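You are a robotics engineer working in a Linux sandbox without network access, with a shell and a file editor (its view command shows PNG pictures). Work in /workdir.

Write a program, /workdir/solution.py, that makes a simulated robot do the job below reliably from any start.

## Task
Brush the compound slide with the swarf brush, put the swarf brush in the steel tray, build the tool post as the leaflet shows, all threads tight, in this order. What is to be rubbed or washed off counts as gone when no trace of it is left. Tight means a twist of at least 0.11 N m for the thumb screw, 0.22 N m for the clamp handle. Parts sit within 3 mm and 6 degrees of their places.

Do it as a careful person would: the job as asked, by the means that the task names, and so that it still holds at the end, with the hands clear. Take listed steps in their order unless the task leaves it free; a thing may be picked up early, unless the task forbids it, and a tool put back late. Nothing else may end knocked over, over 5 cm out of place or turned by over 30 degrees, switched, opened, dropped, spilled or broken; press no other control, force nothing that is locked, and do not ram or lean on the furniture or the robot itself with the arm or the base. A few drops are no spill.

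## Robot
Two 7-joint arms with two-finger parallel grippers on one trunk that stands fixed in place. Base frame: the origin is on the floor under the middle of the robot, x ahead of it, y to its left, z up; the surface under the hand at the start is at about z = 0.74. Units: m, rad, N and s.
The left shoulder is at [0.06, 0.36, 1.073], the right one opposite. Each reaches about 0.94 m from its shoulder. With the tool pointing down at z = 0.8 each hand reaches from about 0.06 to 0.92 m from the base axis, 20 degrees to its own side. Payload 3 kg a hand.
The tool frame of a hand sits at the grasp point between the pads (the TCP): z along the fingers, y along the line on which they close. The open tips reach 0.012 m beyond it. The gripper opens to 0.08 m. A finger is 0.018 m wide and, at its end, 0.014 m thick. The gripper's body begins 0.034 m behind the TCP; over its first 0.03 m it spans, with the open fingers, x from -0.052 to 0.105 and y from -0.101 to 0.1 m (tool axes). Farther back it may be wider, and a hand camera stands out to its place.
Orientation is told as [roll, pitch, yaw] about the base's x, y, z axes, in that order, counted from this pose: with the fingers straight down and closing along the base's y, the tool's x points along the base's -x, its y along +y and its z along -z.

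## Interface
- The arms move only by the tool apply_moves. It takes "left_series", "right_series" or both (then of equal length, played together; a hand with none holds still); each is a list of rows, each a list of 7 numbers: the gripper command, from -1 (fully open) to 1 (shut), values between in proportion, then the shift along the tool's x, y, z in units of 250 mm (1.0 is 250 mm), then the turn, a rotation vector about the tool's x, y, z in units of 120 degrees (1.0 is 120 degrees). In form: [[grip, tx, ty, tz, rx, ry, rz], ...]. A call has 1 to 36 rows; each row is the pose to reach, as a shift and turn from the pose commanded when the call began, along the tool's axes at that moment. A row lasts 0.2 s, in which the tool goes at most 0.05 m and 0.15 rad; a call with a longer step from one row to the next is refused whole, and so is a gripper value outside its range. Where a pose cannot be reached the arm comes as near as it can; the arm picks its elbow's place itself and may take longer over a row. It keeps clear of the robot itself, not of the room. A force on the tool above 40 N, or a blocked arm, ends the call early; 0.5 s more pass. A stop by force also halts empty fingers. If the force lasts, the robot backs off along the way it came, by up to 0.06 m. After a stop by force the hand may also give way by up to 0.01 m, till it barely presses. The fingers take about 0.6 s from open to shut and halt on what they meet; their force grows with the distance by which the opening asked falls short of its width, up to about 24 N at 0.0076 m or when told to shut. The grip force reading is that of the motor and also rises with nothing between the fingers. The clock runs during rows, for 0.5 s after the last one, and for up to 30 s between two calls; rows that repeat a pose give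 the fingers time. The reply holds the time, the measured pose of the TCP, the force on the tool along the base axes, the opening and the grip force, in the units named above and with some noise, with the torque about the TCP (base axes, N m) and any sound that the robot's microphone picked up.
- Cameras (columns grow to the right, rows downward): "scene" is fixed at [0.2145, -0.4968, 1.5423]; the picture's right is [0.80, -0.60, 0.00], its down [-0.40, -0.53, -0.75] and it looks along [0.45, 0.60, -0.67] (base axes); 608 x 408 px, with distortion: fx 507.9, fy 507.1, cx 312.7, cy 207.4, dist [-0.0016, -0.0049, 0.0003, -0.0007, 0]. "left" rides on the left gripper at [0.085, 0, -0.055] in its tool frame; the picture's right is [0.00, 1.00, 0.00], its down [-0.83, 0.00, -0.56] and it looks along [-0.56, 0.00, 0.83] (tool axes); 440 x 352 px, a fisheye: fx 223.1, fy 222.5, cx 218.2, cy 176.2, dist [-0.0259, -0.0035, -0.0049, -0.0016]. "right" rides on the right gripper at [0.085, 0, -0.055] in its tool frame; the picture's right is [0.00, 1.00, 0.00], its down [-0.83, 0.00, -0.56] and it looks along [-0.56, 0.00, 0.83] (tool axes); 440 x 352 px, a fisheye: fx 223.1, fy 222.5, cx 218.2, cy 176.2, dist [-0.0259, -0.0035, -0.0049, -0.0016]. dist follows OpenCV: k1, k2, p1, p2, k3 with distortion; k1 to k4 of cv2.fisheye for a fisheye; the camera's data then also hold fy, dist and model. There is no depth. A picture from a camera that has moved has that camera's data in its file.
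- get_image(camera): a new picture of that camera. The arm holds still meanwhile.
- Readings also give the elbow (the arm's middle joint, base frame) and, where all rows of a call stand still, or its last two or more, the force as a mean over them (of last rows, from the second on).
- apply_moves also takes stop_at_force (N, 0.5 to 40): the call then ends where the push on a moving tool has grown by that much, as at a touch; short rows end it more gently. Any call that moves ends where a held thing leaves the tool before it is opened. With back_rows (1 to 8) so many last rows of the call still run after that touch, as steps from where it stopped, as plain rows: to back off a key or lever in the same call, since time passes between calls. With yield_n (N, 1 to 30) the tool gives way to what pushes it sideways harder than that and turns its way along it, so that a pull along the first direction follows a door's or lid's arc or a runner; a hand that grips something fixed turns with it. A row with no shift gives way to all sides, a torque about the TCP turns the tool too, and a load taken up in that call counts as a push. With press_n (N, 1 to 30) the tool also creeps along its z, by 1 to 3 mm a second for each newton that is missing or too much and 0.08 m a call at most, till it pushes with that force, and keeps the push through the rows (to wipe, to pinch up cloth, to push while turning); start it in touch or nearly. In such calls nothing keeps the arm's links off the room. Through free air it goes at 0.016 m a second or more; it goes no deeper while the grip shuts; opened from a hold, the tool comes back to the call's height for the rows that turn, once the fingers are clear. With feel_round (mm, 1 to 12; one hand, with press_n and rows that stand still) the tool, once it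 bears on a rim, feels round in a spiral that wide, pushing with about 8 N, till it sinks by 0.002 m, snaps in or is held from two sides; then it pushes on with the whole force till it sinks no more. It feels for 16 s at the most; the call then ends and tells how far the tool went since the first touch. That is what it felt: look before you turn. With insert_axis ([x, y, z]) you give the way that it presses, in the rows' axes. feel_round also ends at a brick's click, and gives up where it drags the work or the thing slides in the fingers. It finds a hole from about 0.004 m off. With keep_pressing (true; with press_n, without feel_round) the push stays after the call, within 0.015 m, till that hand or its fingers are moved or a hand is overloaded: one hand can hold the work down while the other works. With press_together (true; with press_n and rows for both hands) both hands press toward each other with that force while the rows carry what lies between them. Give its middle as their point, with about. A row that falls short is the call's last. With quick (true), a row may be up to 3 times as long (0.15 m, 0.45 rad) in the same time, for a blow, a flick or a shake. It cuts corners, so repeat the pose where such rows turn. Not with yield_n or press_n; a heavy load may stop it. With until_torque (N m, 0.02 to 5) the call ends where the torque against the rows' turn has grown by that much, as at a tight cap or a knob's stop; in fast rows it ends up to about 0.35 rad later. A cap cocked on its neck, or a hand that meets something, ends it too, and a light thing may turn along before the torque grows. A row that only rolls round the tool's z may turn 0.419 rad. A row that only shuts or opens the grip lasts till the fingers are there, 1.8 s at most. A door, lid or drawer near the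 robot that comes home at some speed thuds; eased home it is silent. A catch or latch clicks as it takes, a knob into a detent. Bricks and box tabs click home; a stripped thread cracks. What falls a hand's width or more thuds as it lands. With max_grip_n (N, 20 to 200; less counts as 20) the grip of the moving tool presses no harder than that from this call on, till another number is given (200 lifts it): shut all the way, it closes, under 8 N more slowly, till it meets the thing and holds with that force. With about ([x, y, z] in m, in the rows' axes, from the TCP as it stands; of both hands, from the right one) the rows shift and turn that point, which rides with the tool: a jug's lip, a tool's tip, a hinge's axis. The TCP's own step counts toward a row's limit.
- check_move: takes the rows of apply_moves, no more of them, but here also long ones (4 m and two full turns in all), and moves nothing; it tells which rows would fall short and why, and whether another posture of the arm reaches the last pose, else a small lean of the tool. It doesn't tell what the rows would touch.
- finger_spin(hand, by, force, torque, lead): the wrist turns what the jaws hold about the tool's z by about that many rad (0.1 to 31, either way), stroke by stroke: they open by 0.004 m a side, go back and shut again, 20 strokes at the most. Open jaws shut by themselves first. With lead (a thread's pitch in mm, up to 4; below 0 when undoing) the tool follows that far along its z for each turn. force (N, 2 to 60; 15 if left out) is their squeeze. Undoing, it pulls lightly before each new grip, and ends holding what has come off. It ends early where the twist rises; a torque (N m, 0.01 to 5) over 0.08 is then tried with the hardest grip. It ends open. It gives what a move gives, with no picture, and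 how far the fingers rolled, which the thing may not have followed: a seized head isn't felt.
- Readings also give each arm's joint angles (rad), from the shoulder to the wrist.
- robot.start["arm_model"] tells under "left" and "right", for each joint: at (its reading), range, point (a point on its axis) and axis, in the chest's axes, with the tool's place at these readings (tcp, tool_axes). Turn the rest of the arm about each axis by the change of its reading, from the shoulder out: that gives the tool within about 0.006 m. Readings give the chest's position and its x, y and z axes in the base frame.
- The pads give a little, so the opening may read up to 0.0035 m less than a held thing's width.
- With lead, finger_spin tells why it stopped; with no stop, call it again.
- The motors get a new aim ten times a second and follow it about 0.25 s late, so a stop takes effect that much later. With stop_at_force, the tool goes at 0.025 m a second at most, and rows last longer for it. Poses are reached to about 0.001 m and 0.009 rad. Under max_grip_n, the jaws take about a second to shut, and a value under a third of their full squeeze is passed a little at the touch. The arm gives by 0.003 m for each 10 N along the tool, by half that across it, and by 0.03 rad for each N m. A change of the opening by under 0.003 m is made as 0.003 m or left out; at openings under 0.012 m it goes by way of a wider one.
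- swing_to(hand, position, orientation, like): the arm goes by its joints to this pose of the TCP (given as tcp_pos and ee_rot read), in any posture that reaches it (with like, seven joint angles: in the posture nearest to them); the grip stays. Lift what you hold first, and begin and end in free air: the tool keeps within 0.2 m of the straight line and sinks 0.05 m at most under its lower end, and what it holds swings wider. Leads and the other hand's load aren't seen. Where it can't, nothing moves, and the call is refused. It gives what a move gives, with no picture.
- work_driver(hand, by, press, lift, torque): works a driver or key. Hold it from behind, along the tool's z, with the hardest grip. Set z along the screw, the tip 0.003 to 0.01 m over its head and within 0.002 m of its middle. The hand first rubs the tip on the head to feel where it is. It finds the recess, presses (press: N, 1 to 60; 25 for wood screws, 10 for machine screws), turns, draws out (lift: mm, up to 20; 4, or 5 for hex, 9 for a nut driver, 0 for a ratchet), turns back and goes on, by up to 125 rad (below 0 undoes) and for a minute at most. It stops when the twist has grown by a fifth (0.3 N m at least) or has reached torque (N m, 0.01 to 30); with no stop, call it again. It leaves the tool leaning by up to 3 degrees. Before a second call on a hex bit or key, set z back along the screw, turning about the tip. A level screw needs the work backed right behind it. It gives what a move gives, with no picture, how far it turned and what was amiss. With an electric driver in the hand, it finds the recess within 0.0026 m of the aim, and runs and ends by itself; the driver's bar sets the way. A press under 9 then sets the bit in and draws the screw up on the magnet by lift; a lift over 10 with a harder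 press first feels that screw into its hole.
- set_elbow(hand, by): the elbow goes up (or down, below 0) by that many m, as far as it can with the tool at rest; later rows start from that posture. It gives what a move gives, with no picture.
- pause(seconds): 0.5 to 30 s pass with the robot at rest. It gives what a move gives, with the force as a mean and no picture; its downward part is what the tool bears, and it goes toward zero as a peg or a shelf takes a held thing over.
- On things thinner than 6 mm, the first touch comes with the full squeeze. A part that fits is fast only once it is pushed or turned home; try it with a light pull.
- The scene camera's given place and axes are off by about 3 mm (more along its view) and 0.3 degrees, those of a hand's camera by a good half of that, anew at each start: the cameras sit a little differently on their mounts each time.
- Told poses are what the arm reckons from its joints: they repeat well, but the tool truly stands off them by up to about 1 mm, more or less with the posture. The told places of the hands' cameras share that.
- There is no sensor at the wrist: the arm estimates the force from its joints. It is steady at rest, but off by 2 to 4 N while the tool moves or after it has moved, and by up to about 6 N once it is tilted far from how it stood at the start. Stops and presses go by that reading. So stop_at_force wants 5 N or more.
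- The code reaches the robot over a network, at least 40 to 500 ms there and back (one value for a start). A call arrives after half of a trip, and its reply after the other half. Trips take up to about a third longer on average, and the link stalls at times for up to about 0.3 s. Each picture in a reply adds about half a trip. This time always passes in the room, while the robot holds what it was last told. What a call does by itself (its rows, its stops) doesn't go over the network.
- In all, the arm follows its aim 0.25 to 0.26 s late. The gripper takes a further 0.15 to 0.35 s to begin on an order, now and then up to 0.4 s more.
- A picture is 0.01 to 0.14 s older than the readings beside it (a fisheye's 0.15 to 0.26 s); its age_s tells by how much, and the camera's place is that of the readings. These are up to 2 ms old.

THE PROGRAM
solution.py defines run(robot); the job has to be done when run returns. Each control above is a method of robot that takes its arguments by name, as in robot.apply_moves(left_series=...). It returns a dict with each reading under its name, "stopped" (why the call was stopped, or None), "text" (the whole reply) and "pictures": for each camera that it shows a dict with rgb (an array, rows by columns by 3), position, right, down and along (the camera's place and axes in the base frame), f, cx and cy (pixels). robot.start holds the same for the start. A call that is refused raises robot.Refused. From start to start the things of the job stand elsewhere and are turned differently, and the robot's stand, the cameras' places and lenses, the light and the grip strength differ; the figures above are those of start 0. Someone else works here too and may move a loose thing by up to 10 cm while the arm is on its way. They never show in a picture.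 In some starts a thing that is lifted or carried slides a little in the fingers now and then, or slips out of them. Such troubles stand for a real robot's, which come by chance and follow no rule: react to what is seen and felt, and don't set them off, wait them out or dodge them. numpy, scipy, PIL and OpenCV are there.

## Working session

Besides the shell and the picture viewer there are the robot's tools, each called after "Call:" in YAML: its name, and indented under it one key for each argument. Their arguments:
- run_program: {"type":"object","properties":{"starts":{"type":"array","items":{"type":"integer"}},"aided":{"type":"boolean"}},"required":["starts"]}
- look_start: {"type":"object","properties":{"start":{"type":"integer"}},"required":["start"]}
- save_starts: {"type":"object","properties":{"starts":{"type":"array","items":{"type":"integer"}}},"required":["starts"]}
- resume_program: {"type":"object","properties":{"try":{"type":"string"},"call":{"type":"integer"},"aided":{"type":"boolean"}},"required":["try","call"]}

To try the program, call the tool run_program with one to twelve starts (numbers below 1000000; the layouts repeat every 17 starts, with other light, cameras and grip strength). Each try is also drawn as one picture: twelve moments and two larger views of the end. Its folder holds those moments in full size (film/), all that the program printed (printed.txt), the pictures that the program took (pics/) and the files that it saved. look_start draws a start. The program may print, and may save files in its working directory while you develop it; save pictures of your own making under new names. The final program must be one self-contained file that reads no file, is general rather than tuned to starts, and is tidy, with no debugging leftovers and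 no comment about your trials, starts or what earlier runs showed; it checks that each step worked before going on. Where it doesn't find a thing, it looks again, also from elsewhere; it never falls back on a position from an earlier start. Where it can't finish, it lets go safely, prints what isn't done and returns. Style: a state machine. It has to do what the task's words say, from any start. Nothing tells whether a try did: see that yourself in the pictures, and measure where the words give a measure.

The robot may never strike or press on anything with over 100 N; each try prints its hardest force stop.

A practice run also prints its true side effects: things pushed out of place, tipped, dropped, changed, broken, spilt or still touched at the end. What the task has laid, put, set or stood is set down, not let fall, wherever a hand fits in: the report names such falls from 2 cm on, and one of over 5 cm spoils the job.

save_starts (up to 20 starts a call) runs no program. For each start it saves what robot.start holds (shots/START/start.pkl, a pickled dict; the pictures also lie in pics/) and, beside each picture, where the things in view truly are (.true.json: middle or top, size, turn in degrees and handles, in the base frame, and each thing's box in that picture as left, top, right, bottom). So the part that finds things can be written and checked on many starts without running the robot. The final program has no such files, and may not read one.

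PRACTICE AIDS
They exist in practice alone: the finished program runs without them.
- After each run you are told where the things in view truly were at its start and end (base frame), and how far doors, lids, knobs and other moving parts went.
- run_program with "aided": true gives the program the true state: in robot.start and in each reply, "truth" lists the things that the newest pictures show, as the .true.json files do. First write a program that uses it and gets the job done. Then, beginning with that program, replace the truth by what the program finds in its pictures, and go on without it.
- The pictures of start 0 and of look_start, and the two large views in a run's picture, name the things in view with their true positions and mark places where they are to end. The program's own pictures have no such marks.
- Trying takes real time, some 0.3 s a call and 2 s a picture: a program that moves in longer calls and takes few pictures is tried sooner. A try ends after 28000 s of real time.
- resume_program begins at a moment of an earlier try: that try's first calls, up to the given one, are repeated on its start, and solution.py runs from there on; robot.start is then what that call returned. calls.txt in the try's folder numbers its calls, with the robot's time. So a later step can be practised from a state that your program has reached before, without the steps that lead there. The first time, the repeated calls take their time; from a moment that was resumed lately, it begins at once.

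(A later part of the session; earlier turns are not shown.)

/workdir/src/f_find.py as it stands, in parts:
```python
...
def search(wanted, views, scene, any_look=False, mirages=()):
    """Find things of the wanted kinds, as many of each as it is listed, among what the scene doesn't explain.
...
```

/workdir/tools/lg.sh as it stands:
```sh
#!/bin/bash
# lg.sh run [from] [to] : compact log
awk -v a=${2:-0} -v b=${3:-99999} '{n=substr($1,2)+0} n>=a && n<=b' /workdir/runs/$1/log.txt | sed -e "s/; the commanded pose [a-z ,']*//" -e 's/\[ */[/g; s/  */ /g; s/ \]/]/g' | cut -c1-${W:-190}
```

Call:
run_program:
  starts: [67,50,60,56,70]
  aided: true

```text
start 67: the program ran to its end; ended at 1352 s after 600 calls; force stops 0; side effects: none; picture: runs/060_start67/film.png
truly, at the start (base frame, m): swarf brush middle [0.66, 0.3, 0.768], turned -90.0 degrees; compound slide middle [0.77, 0.074, 0.803], turned -90.0 degrees; post tray top [0.745, 0.437, 0.759], turned -90.0 degrees; centre sleeve middle [0.617, -0.049, 0.776], turned -61.0 degrees; tool turret middle [0.736, 0.268, 0.776], turned -93.0 degrees; blue turning tool middle [0.783, 0.347, 0.768], turned -90.0 degrees; red turning tool middle [0.782, -0.085, 0.768], turned 90.0 degrees; thrust washer middle [0.66, -0.143, 0.764], turned -90.0 degrees; spacing collar middle [0.684, -0.281, 0.747], turned -8.0 degrees; thumb screw middle [0.834, 0.249, 0.762], turned 94.0 degrees; thumb screw middle [0.563, -0.065, 0.747], turned -45.0 degrees; thumb screw middle [0.706, -0.022, 0.762], turned -60.0 degrees; thumb screw middle [0.811, -0.209, 0.762], turned -137.0 degrees; clamp handle middle [0.8, -0.16, 0.781], turned 0.0 degrees; green brush bristles middle [0.66, 0.199, 0.769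], turned to 0.6 degrees (shut 0.0, open 50.0)
truly, at the end (base frame, m): swarf brush middle [0.66, 0.301, 0.768], turned -90.0 degrees; compound slide middle [0.77, 0.075, 0.803], turned -90.0 degrees; post tray top [0.745, 0.437, 0.759], turned -90.0 degrees; centre sleeve middle [0.77, 0.136, 0.802], turned -29.0 degrees; tool turret middle [0.771, 0.136, 0.802], turned -96.0 degrees; blue turning tool middle [0.777, 0.158, 0.798], turned -97.0 degrees; red turning tool middle [0.767, 0.114, 0.798], turned 84.0 degrees; thrust washer middle [0.66, -0.143, 0.764], turned -90.0 degrees; spacing collar middle [0.684, -0.281, 0.747], turned -8.0 degrees; thumb screw middle [0.835, 0.25, 0.762], turned 45.0 degrees; thumb screw middle [0.563, -0.065, 0.747], turned -45.0 degrees; thumb screw middle [0.791, 0.111, 0.825], turned -4.0 degrees; thumb screw middle [0.751, 0.161, 0.825], turned -132.0 degrees; clamp handle middle [0.802, -0.16, 0.778], turned 0.0 degrees; steel tray middle [0.745, 0.437, 0.764], turned -90.0 degrees
truly, parts that move: green brush bristles turns from 0 (shut) to 50 (open) degrees: 0.6 at the start, 0.6 to 0.6 on the way, 0.6 at the end
align: the blue tool does not stay in its place
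The job is done.

start 50: the program ran to its end; ended at 1721 s after 675 calls; force stops 1, the hardest at 40 N; side effects: none; picture: runs/060_start50/film.png
truly, at the start (base frame, m): swarf brush middle [0.66, 0.3, 0.768], turned -90.0 degrees; compound slide middle [0.77, 0.074, 0.803], turned -90.0 degrees; post tray top [0.745, 0.437, 0.759], turned -90.0 degrees; centre sleeve middle [0.617, -0.049, 0.776], turned -61.0 degrees; tool turret middle [0.736, 0.268, 0.776], turned -93.0 degrees; blue turning tool middle [0.783, 0.347, 0.768], turned -90.0 degrees; red turning tool middle [0.782, -0.085, 0.768], turned 90.0 degrees; thrust washer middle [0.66, -0.143, 0.764], turned -90.0 degrees; spacing collar middle [0.684, -0.281, 0.747], turned -8.0 degrees; thumb screw middle [0.834, 0.249, 0.762], turned 94.0 degrees; thumb screw middle [0.563, -0.065, 0.747], turned -45.0 degrees; thumb screw middle [0.706, -0.022, 0.762], turned -60.0 degrees; thumb screw middle [0.811, -0.209, 0.762], turned -137.0 degrees; clamp handle middle [0.8, -0.16, 0.781], turned 0.0 degrees; steel tray middle [0.745, 0.437, 0.764], turned -90.0 degrees; green brush bristles middle [0.66, 0.199, 0.769], turned to 0.6 degrees (shut 0.0, open 50.0)
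truly, at the end (base frame, m): swarf brush middle [0.66, 0.3, 0.768], turned -90.0 degrees; compound slide middle [0.77, 0.074, 0.803], turned -90.0 degrees; post tray top [0.745, 0.437, 0.759], turned -90.0 degrees; centre sleeve middle [0.771, 0.135, 0.802], turned -27.0 degrees; tool turret middle [0.77, 0.136, 0.802], turned -93.0 degrees; blue turning tool middle [0.774, 0.159, 0.798], turned -93.0 degrees; red turning tool middle [0.767, 0.114, 0.798], turned 87.0 degrees; thrust washer middle [0.66, -0.143, 0.764], turned -90.0 degrees; spacing collar middle [0.684, -0.281, 0.747], turned -8.0 degrees; thumb screw middle [0.791, 0.112, 0.825], turned -154.0 degrees; thumb screw middle [0.563, -0.065, 0.747], turned -45.0 degrees; thumb screw middle [0.701, -0.026, 0.762], turned -133.0 degrees; thumb screw middle [0.749, 0.16, 0.825], turned 172.0 degrees; clamp handle middle [0.802, -0.16, 0.778], turned 0.0 degrees; steel tray middle [0.745, 0.437, 0.764], turned -90.0 degrees
truly, parts that move: green brush bristles turns from 0 (shut) to 50 (open) degrees: 0.6 at the start, 0.6 to 0.6 on the way, 0.6 at the end
fit: the left arm was held up: stopped in row 8 (left hand): the held thing left the tool; the commanded pose is now the measured one
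align: the blue tool does not stay in its place
fit: the left arm was held up: stopped in row 16 (left hand): the force on the tool passed its limit at 40 N (the readings are from after the stop); the commanded pose is now the measured one
The job is done.

start 60: the program ran to its end; ended at 1796 s after 643 calls; force stops 0; side effects: none; picture: runs/060_start60/film.png
truly, at the start (base frame, m): swarf brush middle [0.66, 0.2, 0.768], turned -90.0 degrees; compound slide middle [0.77, -0.026, 0.803], turned -90.0 degrees; post tray top [0.745, 0.337, 0.759], turned -90.0 degrees; index pin middle [0.843, -0.322, 0.765], turned 153.0 degrees; centre sleeve middle [0.875, -0.291, 0.776], turned 111.0 degrees; tool turret middle [0.775, 0.16, 0.776], turned -90.0 degrees; blue turning tool middle [0.783, 0.247, 0.768], turned -90.0 degrees; red turning tool middle [0.782, -0.185, 0.768], turned 90.0 degrees; thrust washer middle [0.66, -0.243, 0.764], turned -90.0 degrees; spacing collar middle [0.759, -0.357, 0.753], turned -125.0 degrees; thumb screw middle [0.573, 0.012, 0.747], turned 169.0 degrees; thumb screw middle [0.625, -0.155, 0.762], turned -156.0 degrees; thumb screw middle [0.679, -0.177, 0.762], turned -165.0 degrees; thumb screw middle [0.839, 0.143, 0.762], turned -56.0 degrees; clamp handle middle [0.8, -0.26, 0.781], turned 0.0 degrees
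truly, at the end (base frame, m): swarf brush middle [0.66, 0.2, 0.768], turned -90.0 degrees; compound slide middle [0.77, -0.026, 0.803], turned -90.0 degrees; post tray top [0.745, 0.336, 0.759], turned -90.0 degrees; centre sleeve middle [0.77, 0.035, 0.802], turned 107.0 degrees; tool turret middle [0.771, 0.036, 0.802], turned -96.0 degrees; blue turning tool middle [0.776, 0.058, 0.798], turned -96.0 degrees; red turning tool middle [0.765, 0.013, 0.798], turned 82.0 degrees; thrust washer middle [0.66, -0.243, 0.764], turned -90.0 degrees; spacing collar middle [0.759, -0.359, 0.753], turned -121.0 degrees; thumb screw middle [0.791, 0.011, 0.825], turned 103.0 degrees; thumb screw middle [0.75, 0.06, 0.825], turned -159.0 degrees; thumb screw middle [0.679, -0.177, 0.762], turned -165.0 degrees; thumb screw middle [0.839, 0.143, 0.762], turned -56.0 degrees; clamp handle middle [0.801, -0.261, 0.778], turned 0.0 degrees; steel tray middle [0.745, 0.336, 0.764], turned -90.0 degrees
truly, parts that move: green brush bristles turns from 0 (shut) to 50 (open) degrees: 0.6 at the start, 0.6 to 0.6 on the way, 0.6 at the end
align: the blue tool does not stay in its place
The job is done.

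start 56: the program ran to its end; ended at 2182 s after 1009 calls; force stops 0; side effects: none; picture: runs/060_start56/film.png
truly, at the start (base frame, m): swarf brush middle [0.66, 0.301, 0.768], turned -90.0 degrees; compound slide middle [0.77, 0.074, 0.803], turned -90.0 degrees; post tray top [0.745, 0.437, 0.759], turned -90.0 degrees; centre sleeve middle [0.874, 0.077, 0.776], turned -130.0 degrees; tool turret middle [0.851, 0.245, 0.776], turned -26.0 degrees; blue turning tool middle [0.783, 0.347, 0.768], turned -90.0 degrees; red turning tool middle [0.782, -0.085, 0.768], turned 90.0 degrees; thrust washer middle [0.66, -0.143, 0.764], turned -90.0 degrees; spacing collar middle [0.708, 0.011, 0.762], turned 6.0 degrees; thumb screw middle [0.597, 0.018, 0.755], turned 175.0 degrees; thumb screw middle [0.589, -0.182, 0.747], turned -146.0 degrees; thumb screw middle [0.717, -0.114, 0.762], turned -142.0 degrees; thumb screw middle [0.857, -0.302, 0.747], turned 58.0 degrees; clamp handle middle [0.8, -0.16, 0.781], turned 0.0 degrees; green brush bristles middle [0.66, 0.199, 0.769], turned to 0.6 degrees (shut 0.0, open 50.0); steel tray middle [0.745, 0.437, 0.764], turned -90.0 degrees
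truly, at the end (base frame, m): swarf brush middle [0.66, 0.301, 0.768], turned -90.0 degrees; compound slide middle [0.77, 0.075, 0.803], turned -90.0 degrees; post tray top [0.745, 0.437, 0.759], turned -90.0 degrees; centre sleeve middle [0.77, 0.136, 0.802], turned -148.0 degrees; tool turret middle [0.771, 0.136, 0.802], turned -6.0 degrees; blue turning tool middle [0.776, 0.158, 0.798], turned -96.0 degrees; red turning tool middle [0.768, 0.114, 0.798], turned -6.0 degrees; thrust washer middle [0.66, -0.143, 0.764], turned -90.0 degrees; spacing collar middle [0.708, 0.011, 0.762], turned 6.0 degrees; thumb screw middle [0.661, 0.136, 0.776], turned 139.0 degrees; thumb screw middle [0.751, 0.161, 0.825], turned 138.0 degrees; thumb screw middle [0.791, 0.112, 0.825], turned -117.0 degrees; thumb screw middle [0.857, -0.302, 0.747], turned 58.0 degrees; clamp handle middle [0.802, -0.16, 0.778], turned 0.0 degrees; steel tray middle [0.745, 0.437, 0.764], turned -90.0 degrees
truly, parts that move: green brush bristles turns from 0 (shut) to 50 (open) degrees: 0.6 at the start, 0.6 to 0.6 on the way, 0.6 at the end
secure: the thumb screw has given way in the fingers
secure: the right arm was held up: stopped in row 5 (right hand): the held thing left the tool; the commanded pose is now the measured one
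fit: the left arm was held up: stopped in row 6 (left hand): the held thing left the tool; the commanded pose is now the measured one
fit: the left arm was held up: stopped in row 7 (left hand): the held thing left the tool; the commanded pose is now the measured one
fit: the red tool does not go into its slot
recover: the left arm was held up: stopped in row 5 (left hand): the held thing left the tool; the commanded pose is now the measured one
align: the blue tool does not stay in its place
The job is done.

start 70: the program ran to its end; ended at 1498 s after 634 calls; force stops 0; side effects: none; picture: runs/060_start70/film.png
truly, at the start (base frame, m): swarf brush middle [0.66, 0.25, 0.768], turned -90.0 degrees; compound slide middle [0.77, 0.024, 0.803], turned -90.0 degrees; post tray top [0.745, 0.387, 0.759], turned -90.0 degrees; index pin middle [0.594, 0.004, 0.744], turned 93.0 degrees; centre sleeve middle [0.686, -0.04, 0.776], turned 49.0 degrees; tool turret middle [0.738, 0.215, 0.776], turned -154.0 degrees; blue turning tool middle [0.783, 0.297, 0.768], turned -90.0 degrees; red turning tool middle [0.782, -0.135, 0.768], turned 90.0 degrees; thrust washer middle [0.66, -0.193, 0.764], turned -90.0 degrees; spacing collar middle [0.611, -0.209, 0.762], turned 166.0 degrees; thumb screw middle [0.599, -0.158, 0.756], turned -152.0 degrees; thumb screw middle [0.711, -0.301, 0.756], turned -65.0 degrees; thumb screw middle [0.632, -0.249, 0.762], turned -136.0 degrees; thumb screw middle [0.721, -0.189, 0.762], turned 3.0 degrees; clamp handle middle [0.8, -0.21, 0.781], turned 0.0 degrees
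truly, at the end (base frame, m): swarf brush middle [0.66, 0.25, 0.768], turned -90.0 degrees; compound slide middle [0.77, 0.025, 0.803], turned -90.0 degrees; post tray top [0.745, 0.387, 0.759], turned -90.0 degrees; centre sleeve middle [0.77, 0.086, 0.802], turned 62.0 degrees; tool turret middle [0.771, 0.086, 0.802], turned 174.0 degrees; blue turning tool middle [0.777, 0.108, 0.798], turned -97.0 degrees; red turning tool middle [0.765, 0.064, 0.798], turned 85.0 degrees; thrust washer middle [0.66, -0.193, 0.764], turned -90.0 degrees; spacing collar middle [0.611, -0.209, 0.762], turned 166.0 degrees; thumb screw middle [0.659, 0.041, 0.776], turned -142.0 degrees; thumb screw middle [0.66, 0.085, 0.776], turned -115.0 degrees; thumb screw middle [0.791, 0.061, 0.825], turned -126.0 degrees; thumb screw middle [0.751, 0.111, 0.825], turned 140.0 degrees; clamp handle middle [0.801, -0.21, 0.778], turned 0.0 degrees; steel tray middle [0.745, 0.387, 0.764], turned -90.0 degrees
truly, parts that move: green brush bristles turns from 0 (shut) to 50 (open) degrees: 0.6 at the start, 0.6 to 0.6 on the way, 0.6 at the end
align: the blue tool does not stay in its place
The job is done.
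```

```bash
cd /workdir; for s in 67 50 60 56 70; do echo "== $s"; python3 - <<EOF
import re
out=[];st=[]
for l in open('/workdir/runs/060_start$s/log.txt'):
    m=re.search(r'\] stroke (\S+) (\S+) (\S+)',l)
    if m: st.append(f"{float(m[3]):.0f}{'!' if 'STOP' in l else ''}")
    if 'XX' in l: print(' '.join(st).ljust(16),re.sub(r' +',' ',l.split('XX')[1].strip()).replace('. ',' ').replace('.]',']').replace('.0','')); st=[]
    if 'pulled out' in l or 'stay in its' in l: break
EOF
done
```

```text
== 67
                 begin red [ -1 -23 -4] 0 blu [ 3 22 -4] 0 turret 0 [(747, 830, -123)]
90 90 90 90      free 361 red [ -1 -23 -4] 0 blu [ 3 22 -4] 0 turret 1 [(746, 829, -124)]
90 90 91 90      free 722 red [ 0 -22 -4] 0 blu [ 2 22 -4] -1 turret 2 [(746, 827, -125)]
23! 90 27! 90    free 952 red [ -1 -22 -4] 0 blu [ 2 23 -4] 0 turret 1 [(746, 827, 4)]
90 90 66! 90     free 1289 red [ -1 -22 -4] 0 blu [ 2 22 -4] 0 turret 2 [(746, 825, 27)]
                 free 1289 red [ -1 -22 -4] 0 blu [ 2 22 -4] 0 turret 2 [(746, 825, 27)]
                 begin red [ 0 -22 -4] 0 blu [ 2 23 -4] 0 turret 2 [(746, 825, 27), (793, 830, 36)]
90 90 90 90      free 360 red [ -1 -22 -4] -1 blu [ 2 23 -4] -1 turret 2 [(746, 825, 26), (792, 829, 35)]
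90 90 90 90      free 722 red [ -1 -22 -4] 0 blu [ 2 23 -4] 0 turret 1 [(746, 825, 26), (792, 827, 31)]
20! 90 90 12!    free 934 red [ -1 -23 -4] 0 blu [ 2 22 -4] -1 turret 1 [(746, 825, 25), (792, 827, 177)]
27! 90 90 91     free 1232 red [ -1 -22 -4] 0 blu [ 2 22 -4] -1 turret 1 [(746, 825, 25), (792, 826, -122)]
64               free 1296 red [ -1 -22 -4] 0 blu [ 2 22 -4] -1 turret 1 [(746, 825, 25), (792, 825, 174)]
13!              last 0.11 1309 red [ -1 -22 -4] 0 blu [ 2 22 -4] 0 turret 1 [(746, 825, 25), (792, 825, 160)]
61!              last 0.11 1370 red [ -1 -22 -4] 0 blu [ 2 22 -4] 0 turret 0 [(746, 825, 25), (792, 825, 99)]
69!              last 0.11 1439 red [ -1 -22 -4] 0 blu [ 3 23 -4] 0 turret 0 [(747, 825, 24), (792, 825, 31)]
8!               last 0.11 1446 red [ -1 -22 -4] 0 blu [ 2 23 -4] 0 turret 0 [(746, 825, 25), (792, 825, 27)]
90               last 0.6 1536 red [ -4 -22 -4] 0 blu [ 4 22 -4] 0 turret -6 [(751, 825, 18), (790, 825, 2)]
90               last 0.6 1626 red [ -4 -22 -4] 0 blu [ 3 23 -4] 3 turret -6 [(751, 825, 18), (790, 825, -3)]
90               last 0.6 1716 red [ -3 -22 -4] 0 blu [ 2 24 -4] 4 turret -6 [(750, 825, 18), (790, 825, -3)]
                 pulled out
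== 50
                 begin red [ -1 -22 -4] 0 blu [ 3 23 -4] 0 turret 0 [(748, 830, 180)]
90 90 90 90      free 361 red [ -1 -23 -4] 0 blu [ 3 22 -4] 0 turret 0 [(748, 829, 177)]
90 90 90 90      free 721 red [ -1 -23 -4] 0 blu [ 3 22 -4] 0 turret 0 [(747, 827, 174)]
90 90 39! 90     free 1030 red [ -2 -23 -4] 0 blu [ 3 22 -4] 0 turret -1 [(748, 826, -136)]
90 90 42! 11!    free 1263 red [ -2 -23 -4] 0 blu [ 2 23 -4] 0 turret 0 [(747, 826, -10)]
33               free 1296 red [ -2 -23 -4] 0 blu [ 2 23 -4] 0 turret 0 [(747, 825, -44)]
                 begin red [ -2 -23 -4] 0 blu [ 3 22 -4] 0 turret 0 [(747, 825, -44), (792, 830, -119)]
90 90 90 90      free 360 red [ -1 -22 -4] 0 blu [ 4 23 -4] 0 turret -1 [(747, 825, -45), (791, 829, -121)]
90 90 90 90      free 720 red [ -2 -22 -4] 0 blu [ 3 23 -4] 1 turret -2 [(748, 825, -45), (792, 827, -123)]
90 90 40! 25!    free 966 red [ -2 -23 -4] -1 blu [ 4 23 -4] 1 turret -2 [(749, 825, -46), (792, 827, -12)]
90 90 90 10!     free 1247 red [ -3 -22 -4] 0 blu [ 3 24 -4] 2 turret -3 [(749, 825, -47), (792, 826, 66)]
49               free 1296 red [ -3 -22 -4] 0 blu [ 3 24 -4] 2 turret -3 [(750, 825, -47), (792, 825, 17)]
15!              last 0.11 1311 red [ -3 -22 -4] 0 blu [ 3 24 -4] 2 turret -3 [(750, 825, -47), (792, 825, 2)]
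10!              last 0.11 1321 red [ -3 -22 -4] 1 blu [ 3 24 -4] 3 turret -4 [(750, 825, -47), (792, 825, -8)]
90               last 0.11 1410 red [ -3 -22 -4] 0 blu [ 3 24 -4] 2 turret -3 [(750, 825, -47), (792, 825, -98)]
40!              last 0.11 1450 red [ -3 -22 -4] 0 blu [ 4 24 -4] 2 turret -4 [(749, 825, -48), (791, 825, -137)]
90               last 0.6 1540 red [ -4 -22 -4] 0 blu [ 5 24 -4] 2 turret -7 [(752, 825, -51), (791, 825, -151)]
90               last 0.6 1630 red [ -4 -23 -4] 0 blu [ 5 24 -4] 2 turret -7 [(751, 825, -51), (791, 825, -155)]
90               last 0.6 1720 red [ -4 -23 -4] 0 blu [ 5 24 -4] 2 turret -7 [(751, 825, -51), (791, 825, -158)]
                 pulled out
== 60
                 begin red [ -3 -23 -4] 0 blu [ 3 22 -4] 0 turret 0 [(747, 830, -153)]
90 90 90 90      free 361 red [ -4 -23 -4] -1 blu [ 4 22 -4] 0 turret -2 [(749, 829, -154)]
90 90 90 90      free 722 red [ -4 -23 -4] 0 blu [ 3 22 -4] -1 turret -1 [(748, 827, -154)]
90 90 44! 36!    free 982 red [ -3 -23 -4] 0 blu [ 4 23 -4] 0 turret -2 [(748, 827, -55)]
37! 90 90 90     free 1290 red [ -3 -23 -4] 1 blu [ 4 22 -4] 1 turret -2 [(748, 825, -4)]
                 free 1290 red [ -3 -23 -4] 1 blu [ 4 22 -4] 1 turret -2 [(748, 825, -4)]
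                 begin red [ -4 -23 -4] 1 blu [ 3 22 -4] 1 turret -2 [(748, 825, -4), (791, 830, 142)]
90 90 90 90      free 360 red [ -5 -23 -5] 0 blu [ 5 22 -4] 0 turret -6 [(750, 826, -8), (791, 829, 140)]
90 90 90 90      free 721 red [ -6 -24 -4] -1 blu [ 6 22 -3] 0 turret -6 [(751, 826, -9), (790, 828, 140)]
90 90 90 90      free 1081 red [ -5 -25 -4] -2 blu [ 8 21 -3] -1 turret -6 [(750, 826, -9), (790, 826, 139)]
90 90 35         free 1296 red [ -5 -25 -5] -3 blu [ 8 21 -4] -1 turret -6 [(750, 826, -9), (790, 826, -75)]
90               last 0.11 1386 red [ -6 -25 -4] -3 blu [ 8 22 -4] -2 turret -6 [(751, 825, -9), (791, 825, -167)]
70!              last 0.11 1457 red [ -5 -26 -4] -4 blu [ 8 22 -4] -2 turret -4 [(749, 825, -7), (791, 825, 122)]
6!               last 0.11 1463 red [ -5 -26 -4] -3 blu [ 9 21 -4] -2 turret -6 [(750, 825, -9), (790, 825, 117)]
2!               last 0.11 1464 red [ -4 -26 -4] -4 blu [ 7 22 -4] -2 turret -2 [(748, 825, -5), (791, 825, 120)]
90               last 0.6 1554 red [ -6 -26 -4] -3 blu [ 8 21 -4] -2 turret -7 [(751, 825, -10), (790, 825, 101)]
90               last 0.6 1644 red [ -6 -26 -4] -3 blu [ 9 21 -4] -2 turret -7 [(751, 825, -10), (790, 825, 96)]
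90               last 0.6 1734 red [ -6 -26 -4] -3 blu [ 9 21 -4] -2 turret -7 [(751, 825, -10), (790, 825, 93)]
                 pulled out
== 56
                 begin red [ -1 -22 -4] 1 blu [ 4 22 -4] 0 turret -1 [(748, 830, 146)]
90 90 90 90      free 361 red [ -1 -22 -4] 8 blu [ 4 22 -4] 1 turret -1 [(747, 829, 146)]
90 90 90 90      free 722 red [ -2 -22 -4] -2 blu [ 3 22 -4] 0 turret -1 [(747, 827, 145)]
90 11! 26! 90    free 939 red [ -1 -22 -4] 8 blu [ 4 22 -4] 0 turret -1 [(747, 827, -73)]
40! 90 29! 50!   free 1149 red [ -1 -22 -4] 11 blu [ 4 23 -4] 0 turret -1 [(747, 826, 77)]
90 57!           free 1296 red [ -1 -22 -4] 33 blu [ 4 22 -4] 0 turret 0 [(747, 825, -70)]
                 begin red [ -1 -22 -4] -4 blu [ 4 22 -4] -1 turret 0 [(747, 825, -70), (792, 830, -89)]
90 90 90 90      free 361 red [ -1 -22 -4] -6 blu [ 4 23 -4] 0 turret 0 [(747, 825, -70), (792, 829, -89)]
90 90 90 90      free 721 red [ -1 -22 -4] -11 blu [ 4 23 -4] 0 turret -1 [(747, 825, -71), (791, 827, -88)]
6! 6! 16! 90     free 838 red [ -1 -22 -4] -24 blu [ 4 22 -4] 0 turret -1 [(747, 825, -71), (791, 827, 154)]
19! 90 5! 10!    free 962 red [ -2 -22 -4] 41 blu [ 4 23 -4] 0 turret -2 [(748, 825, -72), (792, 827, 29)]
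8! 45! 9! 15!    free 1039 red [ -2 -22 -4] 31 blu [ 4 23 -4] 0 turret -2 [(748, 825, -72), (791, 826, -51)]
5! 32! 90 90     free 1257 red [ -2 -23 -4] 23 blu [ 4 22 -4] 0 turret -2 [(748, 825, -72), (791, 826, 91)]
21! 19!          free 1296 red [ -2 -22 -4] -2 blu [ 4 23 -4] 0 turret -2 [(748, 825, -72), (791, 825, 52)]
46!              last 0.11 1342 red [ -2 -23 -4] -8 blu [ 4 22 -4] 1 turret -3 [(749, 825, -73), (791, 825, 5)]
90               last 0.11 1432 red [ -2 -23 -4] 4 blu [ 4 22 -4] 0 turret -3 [(748, 825, -73), (791, 825, -84)]
12!              last 0.11 1444 red [ -2 -23 -4] 0 blu [ 4 22 -4] 1 turret -3 [(748, 825, -73), (791, 825, -91)]
5!               last 0.11 1449 red [ -2 -22 -4] 2 blu [ 5 23 -4] 1 turret -4 [(749, 825, -74), (791, 825, -92)]
90               last 0.6 1539 red [ -3 -22 -4] -1 blu [ 5 23 -4] 0 turret -6 [(751, 825, -76), (791, 825, -111)]
90               last 0.6 1630 red [ -3 -22 -4] 3 blu [ 6 23 -4] 1 turret -7 [(751, 825, -77), (791, 825, -116)]
90               last 0.6 1720 red [ -3 -22 -4] -1 blu [ 6 23 -4] 1 turret -7 [(751, 825, -77), (791, 825, -118)]
                 pulled out
== 70
                 begin red [ -3 -23 -4] 1 blu [ 4 22 -4] 0 turret 0 [(747, 830, 152)]
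90 90 90 90      free 361 red [ -3 -23 -4] 1 blu [ 3 22 -4] 0 turret -1 [(747, 829, 151)]
90 90 90 90      free 722 red [ -3 -23 -4] 1 blu [ 3 22 -4] 0 turret 0 [(747, 827, 148)]
90! 16! 29! 12!  free 868 red [ -3 -23 -4] 1 blu [ 3 22 -4] 0 turret 0 [(746, 827, 0)]
90 9! 34! 90     free 1092 red [ -3 -23 -4] 1 blu [ 3 23 -4] 0 turret 0 [(747, 826, 135)]
90 23! 14! 77    free 1296 red [ -3 -23 -4] 0 blu [ 3 22 -4] 0 turret 1 [(746, 825, -70)]
                 free 1296 red [ -3 -23 -4] 0 blu [ 3 22 -4] 0 turret 1 [(746, 825, -70)]
                 begin red [ -2 -23 -4] 1 blu [ 3 22 -4] 0 turret 1 [(746, 825, -70), (792, 830, -93)]
90 90 90 90      free 360 red [ -2 -23 -4] 0 blu [ 3 22 -4] 0 turret 1 [(747, 825, -70), (792, 829, -93)]
90 90 90 90      free 720 red [ -3 -22 -4] 1 blu [ 3 23 -4] 0 turret 0 [(747, 825, -71), (792, 827, -95)]
90 90 23! 64!    free 987 red [ -3 -23 -4] 1 blu [ 2 23 -4] 0 turret 0 [(747, 825, -71), (792, 826, -3)]
39! 90 10! 8!    free 1133 red [ -3 -22 -4] 1 blu [ 4 23 -4] 0 turret -1 [(747, 825, -72), (791, 826, -151)]
28! 90 23! 10!   free 1284 red [ -4 -23 -4] 2 blu [ 3 22 -4] 1 turret -1 [(748, 825, -72), (792, 825, 57)]
12               free 1296 red [ -4 -22 -4] 2 blu [ 3 23 -4] 1 turret -1 [(748, 825, -72), (792, 825, 45)]
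90               last 0.11 1386 red [ -4 -23 -4] 1 blu [ 3 22 -4] 1 turret -1 [(748, 825, -72), (791, 825, -46)]
19!              last 0.11 1405 red [ -4 -23 -4] 1 blu [ 3 22 -4] 1 turret -1 [(748, 825, -72), (792, 825, -65)]
35!              last 0.11 1440 red [ -4 -23 -4] 1 blu [ 3 23 -4] 0 turret -1 [(748, 825, -72), (791, 825, -95)]
41!              last 0.11 1481 red [ -4 -22 -4] 1 blu [ 3 23 -4] 1 turret -2 [(748, 825, -73), (791, 825, -111)]
90               last 0.6 1571 red [ -6 -22 -4] 2 blu [ 4 22 -4] 2 turret -7 [(751, 825, -78), (790, 825, -121)]
90               last 0.6 1661 red [ -6 -22 -4] 2 blu [ 4 23 -4] 2 turret -7 [(751, 825, -78), (790, 825, -124)]
90               last 0.6 1751 red [ -6 -22 -4] 1 blu [ 4 23 -4] 2 turret -6 [(751, 825, -77), (791, 825, -126)]
                 pulled out
```

```bash
cd /workdir && W=150 tools/lg.sh 060_start56 | grep -n "red tool\|SETBACK" | grep -v "seat red" | sed -n 1,60p | cut -d: -f2- | cut -c1-150; W=170 tools/lg.sh 060_start50 | grep -B14 -A6 "SETBACK.*force" | cut -c1-200
```

```text
[119 298s] SETBACK the thumb screw has given way in the fingers
[203 469s] confirm red tool 0.8 0.75 [0.14 0.07 0.08 0.08 0.03 0.09]
[203 469s] truth red tool err [0.6 0.1 -0.5] tilt 0/0 yaw -180/90.0 z 0.768 
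[218 511s] SETBACK the right arm was held up: stopped in row 5 (right hand): the held thing left the tool
[250 572s] confirm red tool 0.78 0.76 [-0.57 -0.08 0.2 0. 0.05 -0.06]
[250 572s] truth red tool err [0. 0. -0.3] tilt 0/0 yaw -180/90.0 z 0.768 
[286 652s] SETBACK the left arm was held up: stopped in row 6 (left hand): the held thing left the tool
[323 722s] confirm red tool 0.77 0.77 [0.4 -0. 0.58 -0.05 -0.04 -0.]
[323 722s] truth red tool err [0.4 0. 0.2] tilt 0/0 yaw -180/90.0 z 0.768 
[385 864s] SETBACK the left arm was held up: stopped in row 7 (left hand): the held thing left the tool
[417 922s] confirm red tool 0.79 0.75 [0.04 0.1 -0.81 0.09 0.06 0.02]
[417 922s] truth red tool err [0.5 0.1 -0.6] tilt 0/0 yaw -180/90.0 z 0.768 
[442 985s] ==== FIT red tool real 1130s
[442 985s] pick red tool right cost 3.84 at pick 3.06 flaw 0.17 arrival 0.5 tilt 19.83 grasp [46.59 0. 9.87] [-0.34 0. -0.94] 12.0 17.3
[450 1002s] confirm red tool 0.77 0.63 [-0.77 -0.29 0.37 0. -0.15 -0.26]
[450 1002s] truth red tool err [-0.3 -0.1 -0.2] tilt 0/0 yaw 180/90.0 z 0.768 
[450 1002s] pick red tool right cost 5.39 at pick 0.02 flaw 0.17 arrival inf tilt 0.14 grasp [-0. 0. 10.5] [0. 0. -1.] 12.0 25.1
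[455 1013s] grip red tool 11.7 for 12.0 [-0.6 3.2 2.4]
[458 1018s] hold red tool points 63 kept 0.45 slid 0.5 [0.48 0.24 0.28] opening 11.7
[458 1018s] truth red tool err [0.5 0.9 0.2] tilt 0/1 yaw 120/30.0 z 0.783 
[462 1028s] pick red tool left cost 0.82 at pick 0.22 flaw 0.22 arrival 0.37 tilt 11.96 grasp [45.49 0. 11.74] [-0.21 0. -0.98] 12.0 25.1
[470 1044s] confirm red tool 0.83 0.69 [-1.53 0.21 0.24 -0.04 -0.01 -0.4]
[470 1044s] truth red tool err [-1.7 1. -0.] tilt 0/0 yaw 120/30.0 z 0.761 
[470 1044s] pick red tool left cost 0.8 at pick 0.19 flaw 0.22 arrival 0.37 tilt 12.0 grasp [45.49 0. 11.74] [-0.21 0. -0.98] 12.0 25.1
[475 1054s] grip red tool 11.7 for 12.0 [-1. 0.7 0.1]
[478 1060s] hold red tool points 62 kept 0.01 slid 0.28 [-2.1 2.49 3.75] SLID opening 11.7
[478 1060s] truth red tool err [0.6 0.1 -1.] tilt 4/4 yaw 180/90.0 z 0.839 
[480 1063s] hold red tool points 62 kept 0.06 slid 0.21 [-2.33 2.72 1.67] opening 11.7
[480 1063s] truth red tool err [-1.6 -0.3 3.2] tilt 4/0 yaw -179/90.0 z 0.844 
[482 1065s] hold red tool points 62 kept 0.1 slid 0.16 [-6.21 6.43 2.42] opening 11.7
[482 1065s] truth red tool err [-2.2 0.2 3.9] tilt 0/4 yaw -179/90.0 z 0.839 
[485 1072s] SETBACK the red tool does not go into its slot
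[485 1072s] ==== RECOVER red tool real 1221s
[487 1075s] SETBACK the left arm was held up: stopped in row 5 (left hand): the held thing left the tool
[487 1075s] ==== RECOVER red tool real 1228s
[489 1078s] ==== SURVEY red tool real 1230s
[521 1137s] confirm red tool 0.34 -0.75 [-2.24 0.68 -1.53 0.02 0.11 -3.37]
[521 1137s] truth red tool err [-3. 18.6 40.4] tilt 0/90 yaw 177/71.0 z 0.787 
[521 1137s] ==== FIT red tool real 1279s
[521 1137s] pick red tool left cost 2.15 at pick 0.64 flaw 0.43 arrival 1.01 tilt 5.0 grasp [-42.95 0. 11.95] [-0.09 0. -1.] 12.0 21.2
[530 1163s] confirm red tool 0.79 0.78 [-1.72 0.31 0. -0. 0. -0.11]
[530 1163s] truth red tool err [-1.8 0.5 -0.1] tilt 0/90 yaw 176/71.0 z 0.787 
[530 1163s] pick red tool left cost 1.94 at pick 1.07 flaw 0.49 arrival 0.37 tilt 12.0 grasp [44.87 0. 8.8] [-0.21 0. -0.98] 12.0 18.6
[535 1173s] grip red tool 11.7 for 12.0 [1.2 1.5 -1.]
[538 1177s] hold red tool points 62 kept 0.3 slid 0.33 [-0.51 -0.42 0.45] opening 11.7
[538 1177s] truth red tool err [-2. 0.4 -0.2] tilt 0/90 yaw 178/14.0 z 0.843 
[546 1192s] truth red tool err [-2.4 -0.5 0.] tilt 0/90 yaw 178/77.0 z 0.798 
[676 1454s] ==== ALIGN red tool real 1694s
[683 1466s] truth red tool err [-1.7 -0.5 -0.] tilt 0/90 yaw -180/89.0 z 0.798 
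[834 1813s] ==== ALIGN red tool real 2378s
[841 1824s] truth red tool err [-2.2 0. -0.1] tilt 0/90 yaw 174/-8.0 z 0.798 
[848 1836s] SETBACK the blue tool does not stay in its place
[882 1899s] truth red tool err [-1.1 -0.2 -0.2] tilt 0/90 yaw 173/-8.0 z 0.798 
[512 1252s] stroke 0.6 -90.0 269.98 force [-4.1 2.5 -1.2] 
[513 1257s] grip thumb screw 16.8 [0.8 0.7 -2.2]
[514 1260s] stroke 0.6 -90.0 269.98 force [-4.5 0.7 -1.3] 
[515 1265s] grip thumb screw 16.8 [-0.7 0.7 -1.6]
[516 1268s] stroke 0.6 -90.0 269.7 force [-5.3 1.3 -0.4] 
[517 1274s] grip thumb screw 16.8 [0.5 1.4 -0.9]
[518 1277s] stroke 0.6 -90.0 269.87 force [-5.5 1. -0.6] 
[519 1283s] grip thumb screw 16.8 [0.9 1.2 -1.5]
[520 1286s] stroke 0.6 -90.0 269.52 force [-4.1 1.5 -0.2] 
[521 1292s] grip thumb screw 16.8 [-0.8 1. -1.1]
[522 1295s] stroke 0.6 -90.0 269.87 force [-5.6 1.2 1.] 
[523 1300s] grip thumb screw 17.1 [0.3 0.9 -1.]
[524 1304s] stroke 0.6 -90.0 269.69 force [-4.3 0.6 -0.8] 
[525 1309s] !! stopped in row 16 (left hand): the force on the tool passed its limit at 40 N (the readings are from after the stop): 1, the hardest at 40 N | stopped in r
[525 1309s] SETBACK the left arm was held up: stopped in row 16 (left hand): the force on the tool passed its limit at 40 N (the readings are from after the stop)
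[525 1309s] ==== RECOVER blue tool real 1706s
[528 1314s] ==== SURVEY blue tool real 1716s
[555 1373s] elbow [-0.04 0.9 0.78 1.31 -0.86 1.01 -2.26] [0.48 0.73 0. 1.35 -0.17 0.82 -2.56]
[556 1375s] swung [0.48 0.73 -0. 1.35 -0.16 0.83 -2.56] 0.46
[560 1381s] confirm tray 0.74 0.75 [-0.05 -0.07 -0. 0. -0. -0.07]
[560 1381s] truth tray err [0.5 -2. -0.] tilt 0/0 yaw 180/-90.0 z 0.764 
```

```bash
cd /workdir && ls src tools && wc src/* && ls -d runs/* 2>/dev/null | tail -20; ls | head -50
```

```text
src:
a_geometry.py
b_things.py
c_camera.py
d_fit.py
e_hand.py
f_find.py
g_arm.py
h_plan.py
i_bench.py
j_eyes.py
k_work.py
l_job.py

tools:
__pycache__
at.py
build.py
cam.py
cat.py
dev.py
dropped.py
drops.py
ed.py
ex.py
holds.py
hooks.py
lg.sh
lint.py
mc.py
meas.py
mv.py
plan.py
post.py
pp.sh
redo.py
show.py
sw.py
track.py
truth.py
turns.py
walk.py
x_align.py
x_bare.py
x_e0.txt
x_e1.py
x_e2.py
x_e3.py
x_e4.py
x_hub.py
x_inject.py
x_pin.py
x_shake.py
x_stop.py
x_tight.py
   237   1309   9831 src/a_geometry.py
   138    949   6930 src/b_things.py
   150    929   7975 src/c_camera.py
    91    616   4765 src/d_fit.py
    34    299   1979 src/e_hand.py
   314   2011  15863 src/f_find.py
   243   1543  13282 src/g_arm.py
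   322   2192  17395 src/h_plan.py
   142    846   6898 src/i_bench.py
   205   1454  11565 src/j_eyes.py
   422   2655  22610 src/k_work.py
   381   1826  16699 src/l_job.py
  2679  16629 135792 total
runs/056_start65
runs/057_start19
runs/057_start23
runs/057_start24
runs/057_start37
runs/058_start67
runs/058_start68
runs/058_start69
runs/058_start70
runs/058_start71
runs/058_start72
runs/058_start73
runs/058_start75
runs/058_start76
runs/058_start91
runs/060_start50
runs/060_start56
runs/060_start60
runs/060_start67
runs/060_start70
data
pics
runs
shots
solution.py
src
start0
tools
view
```

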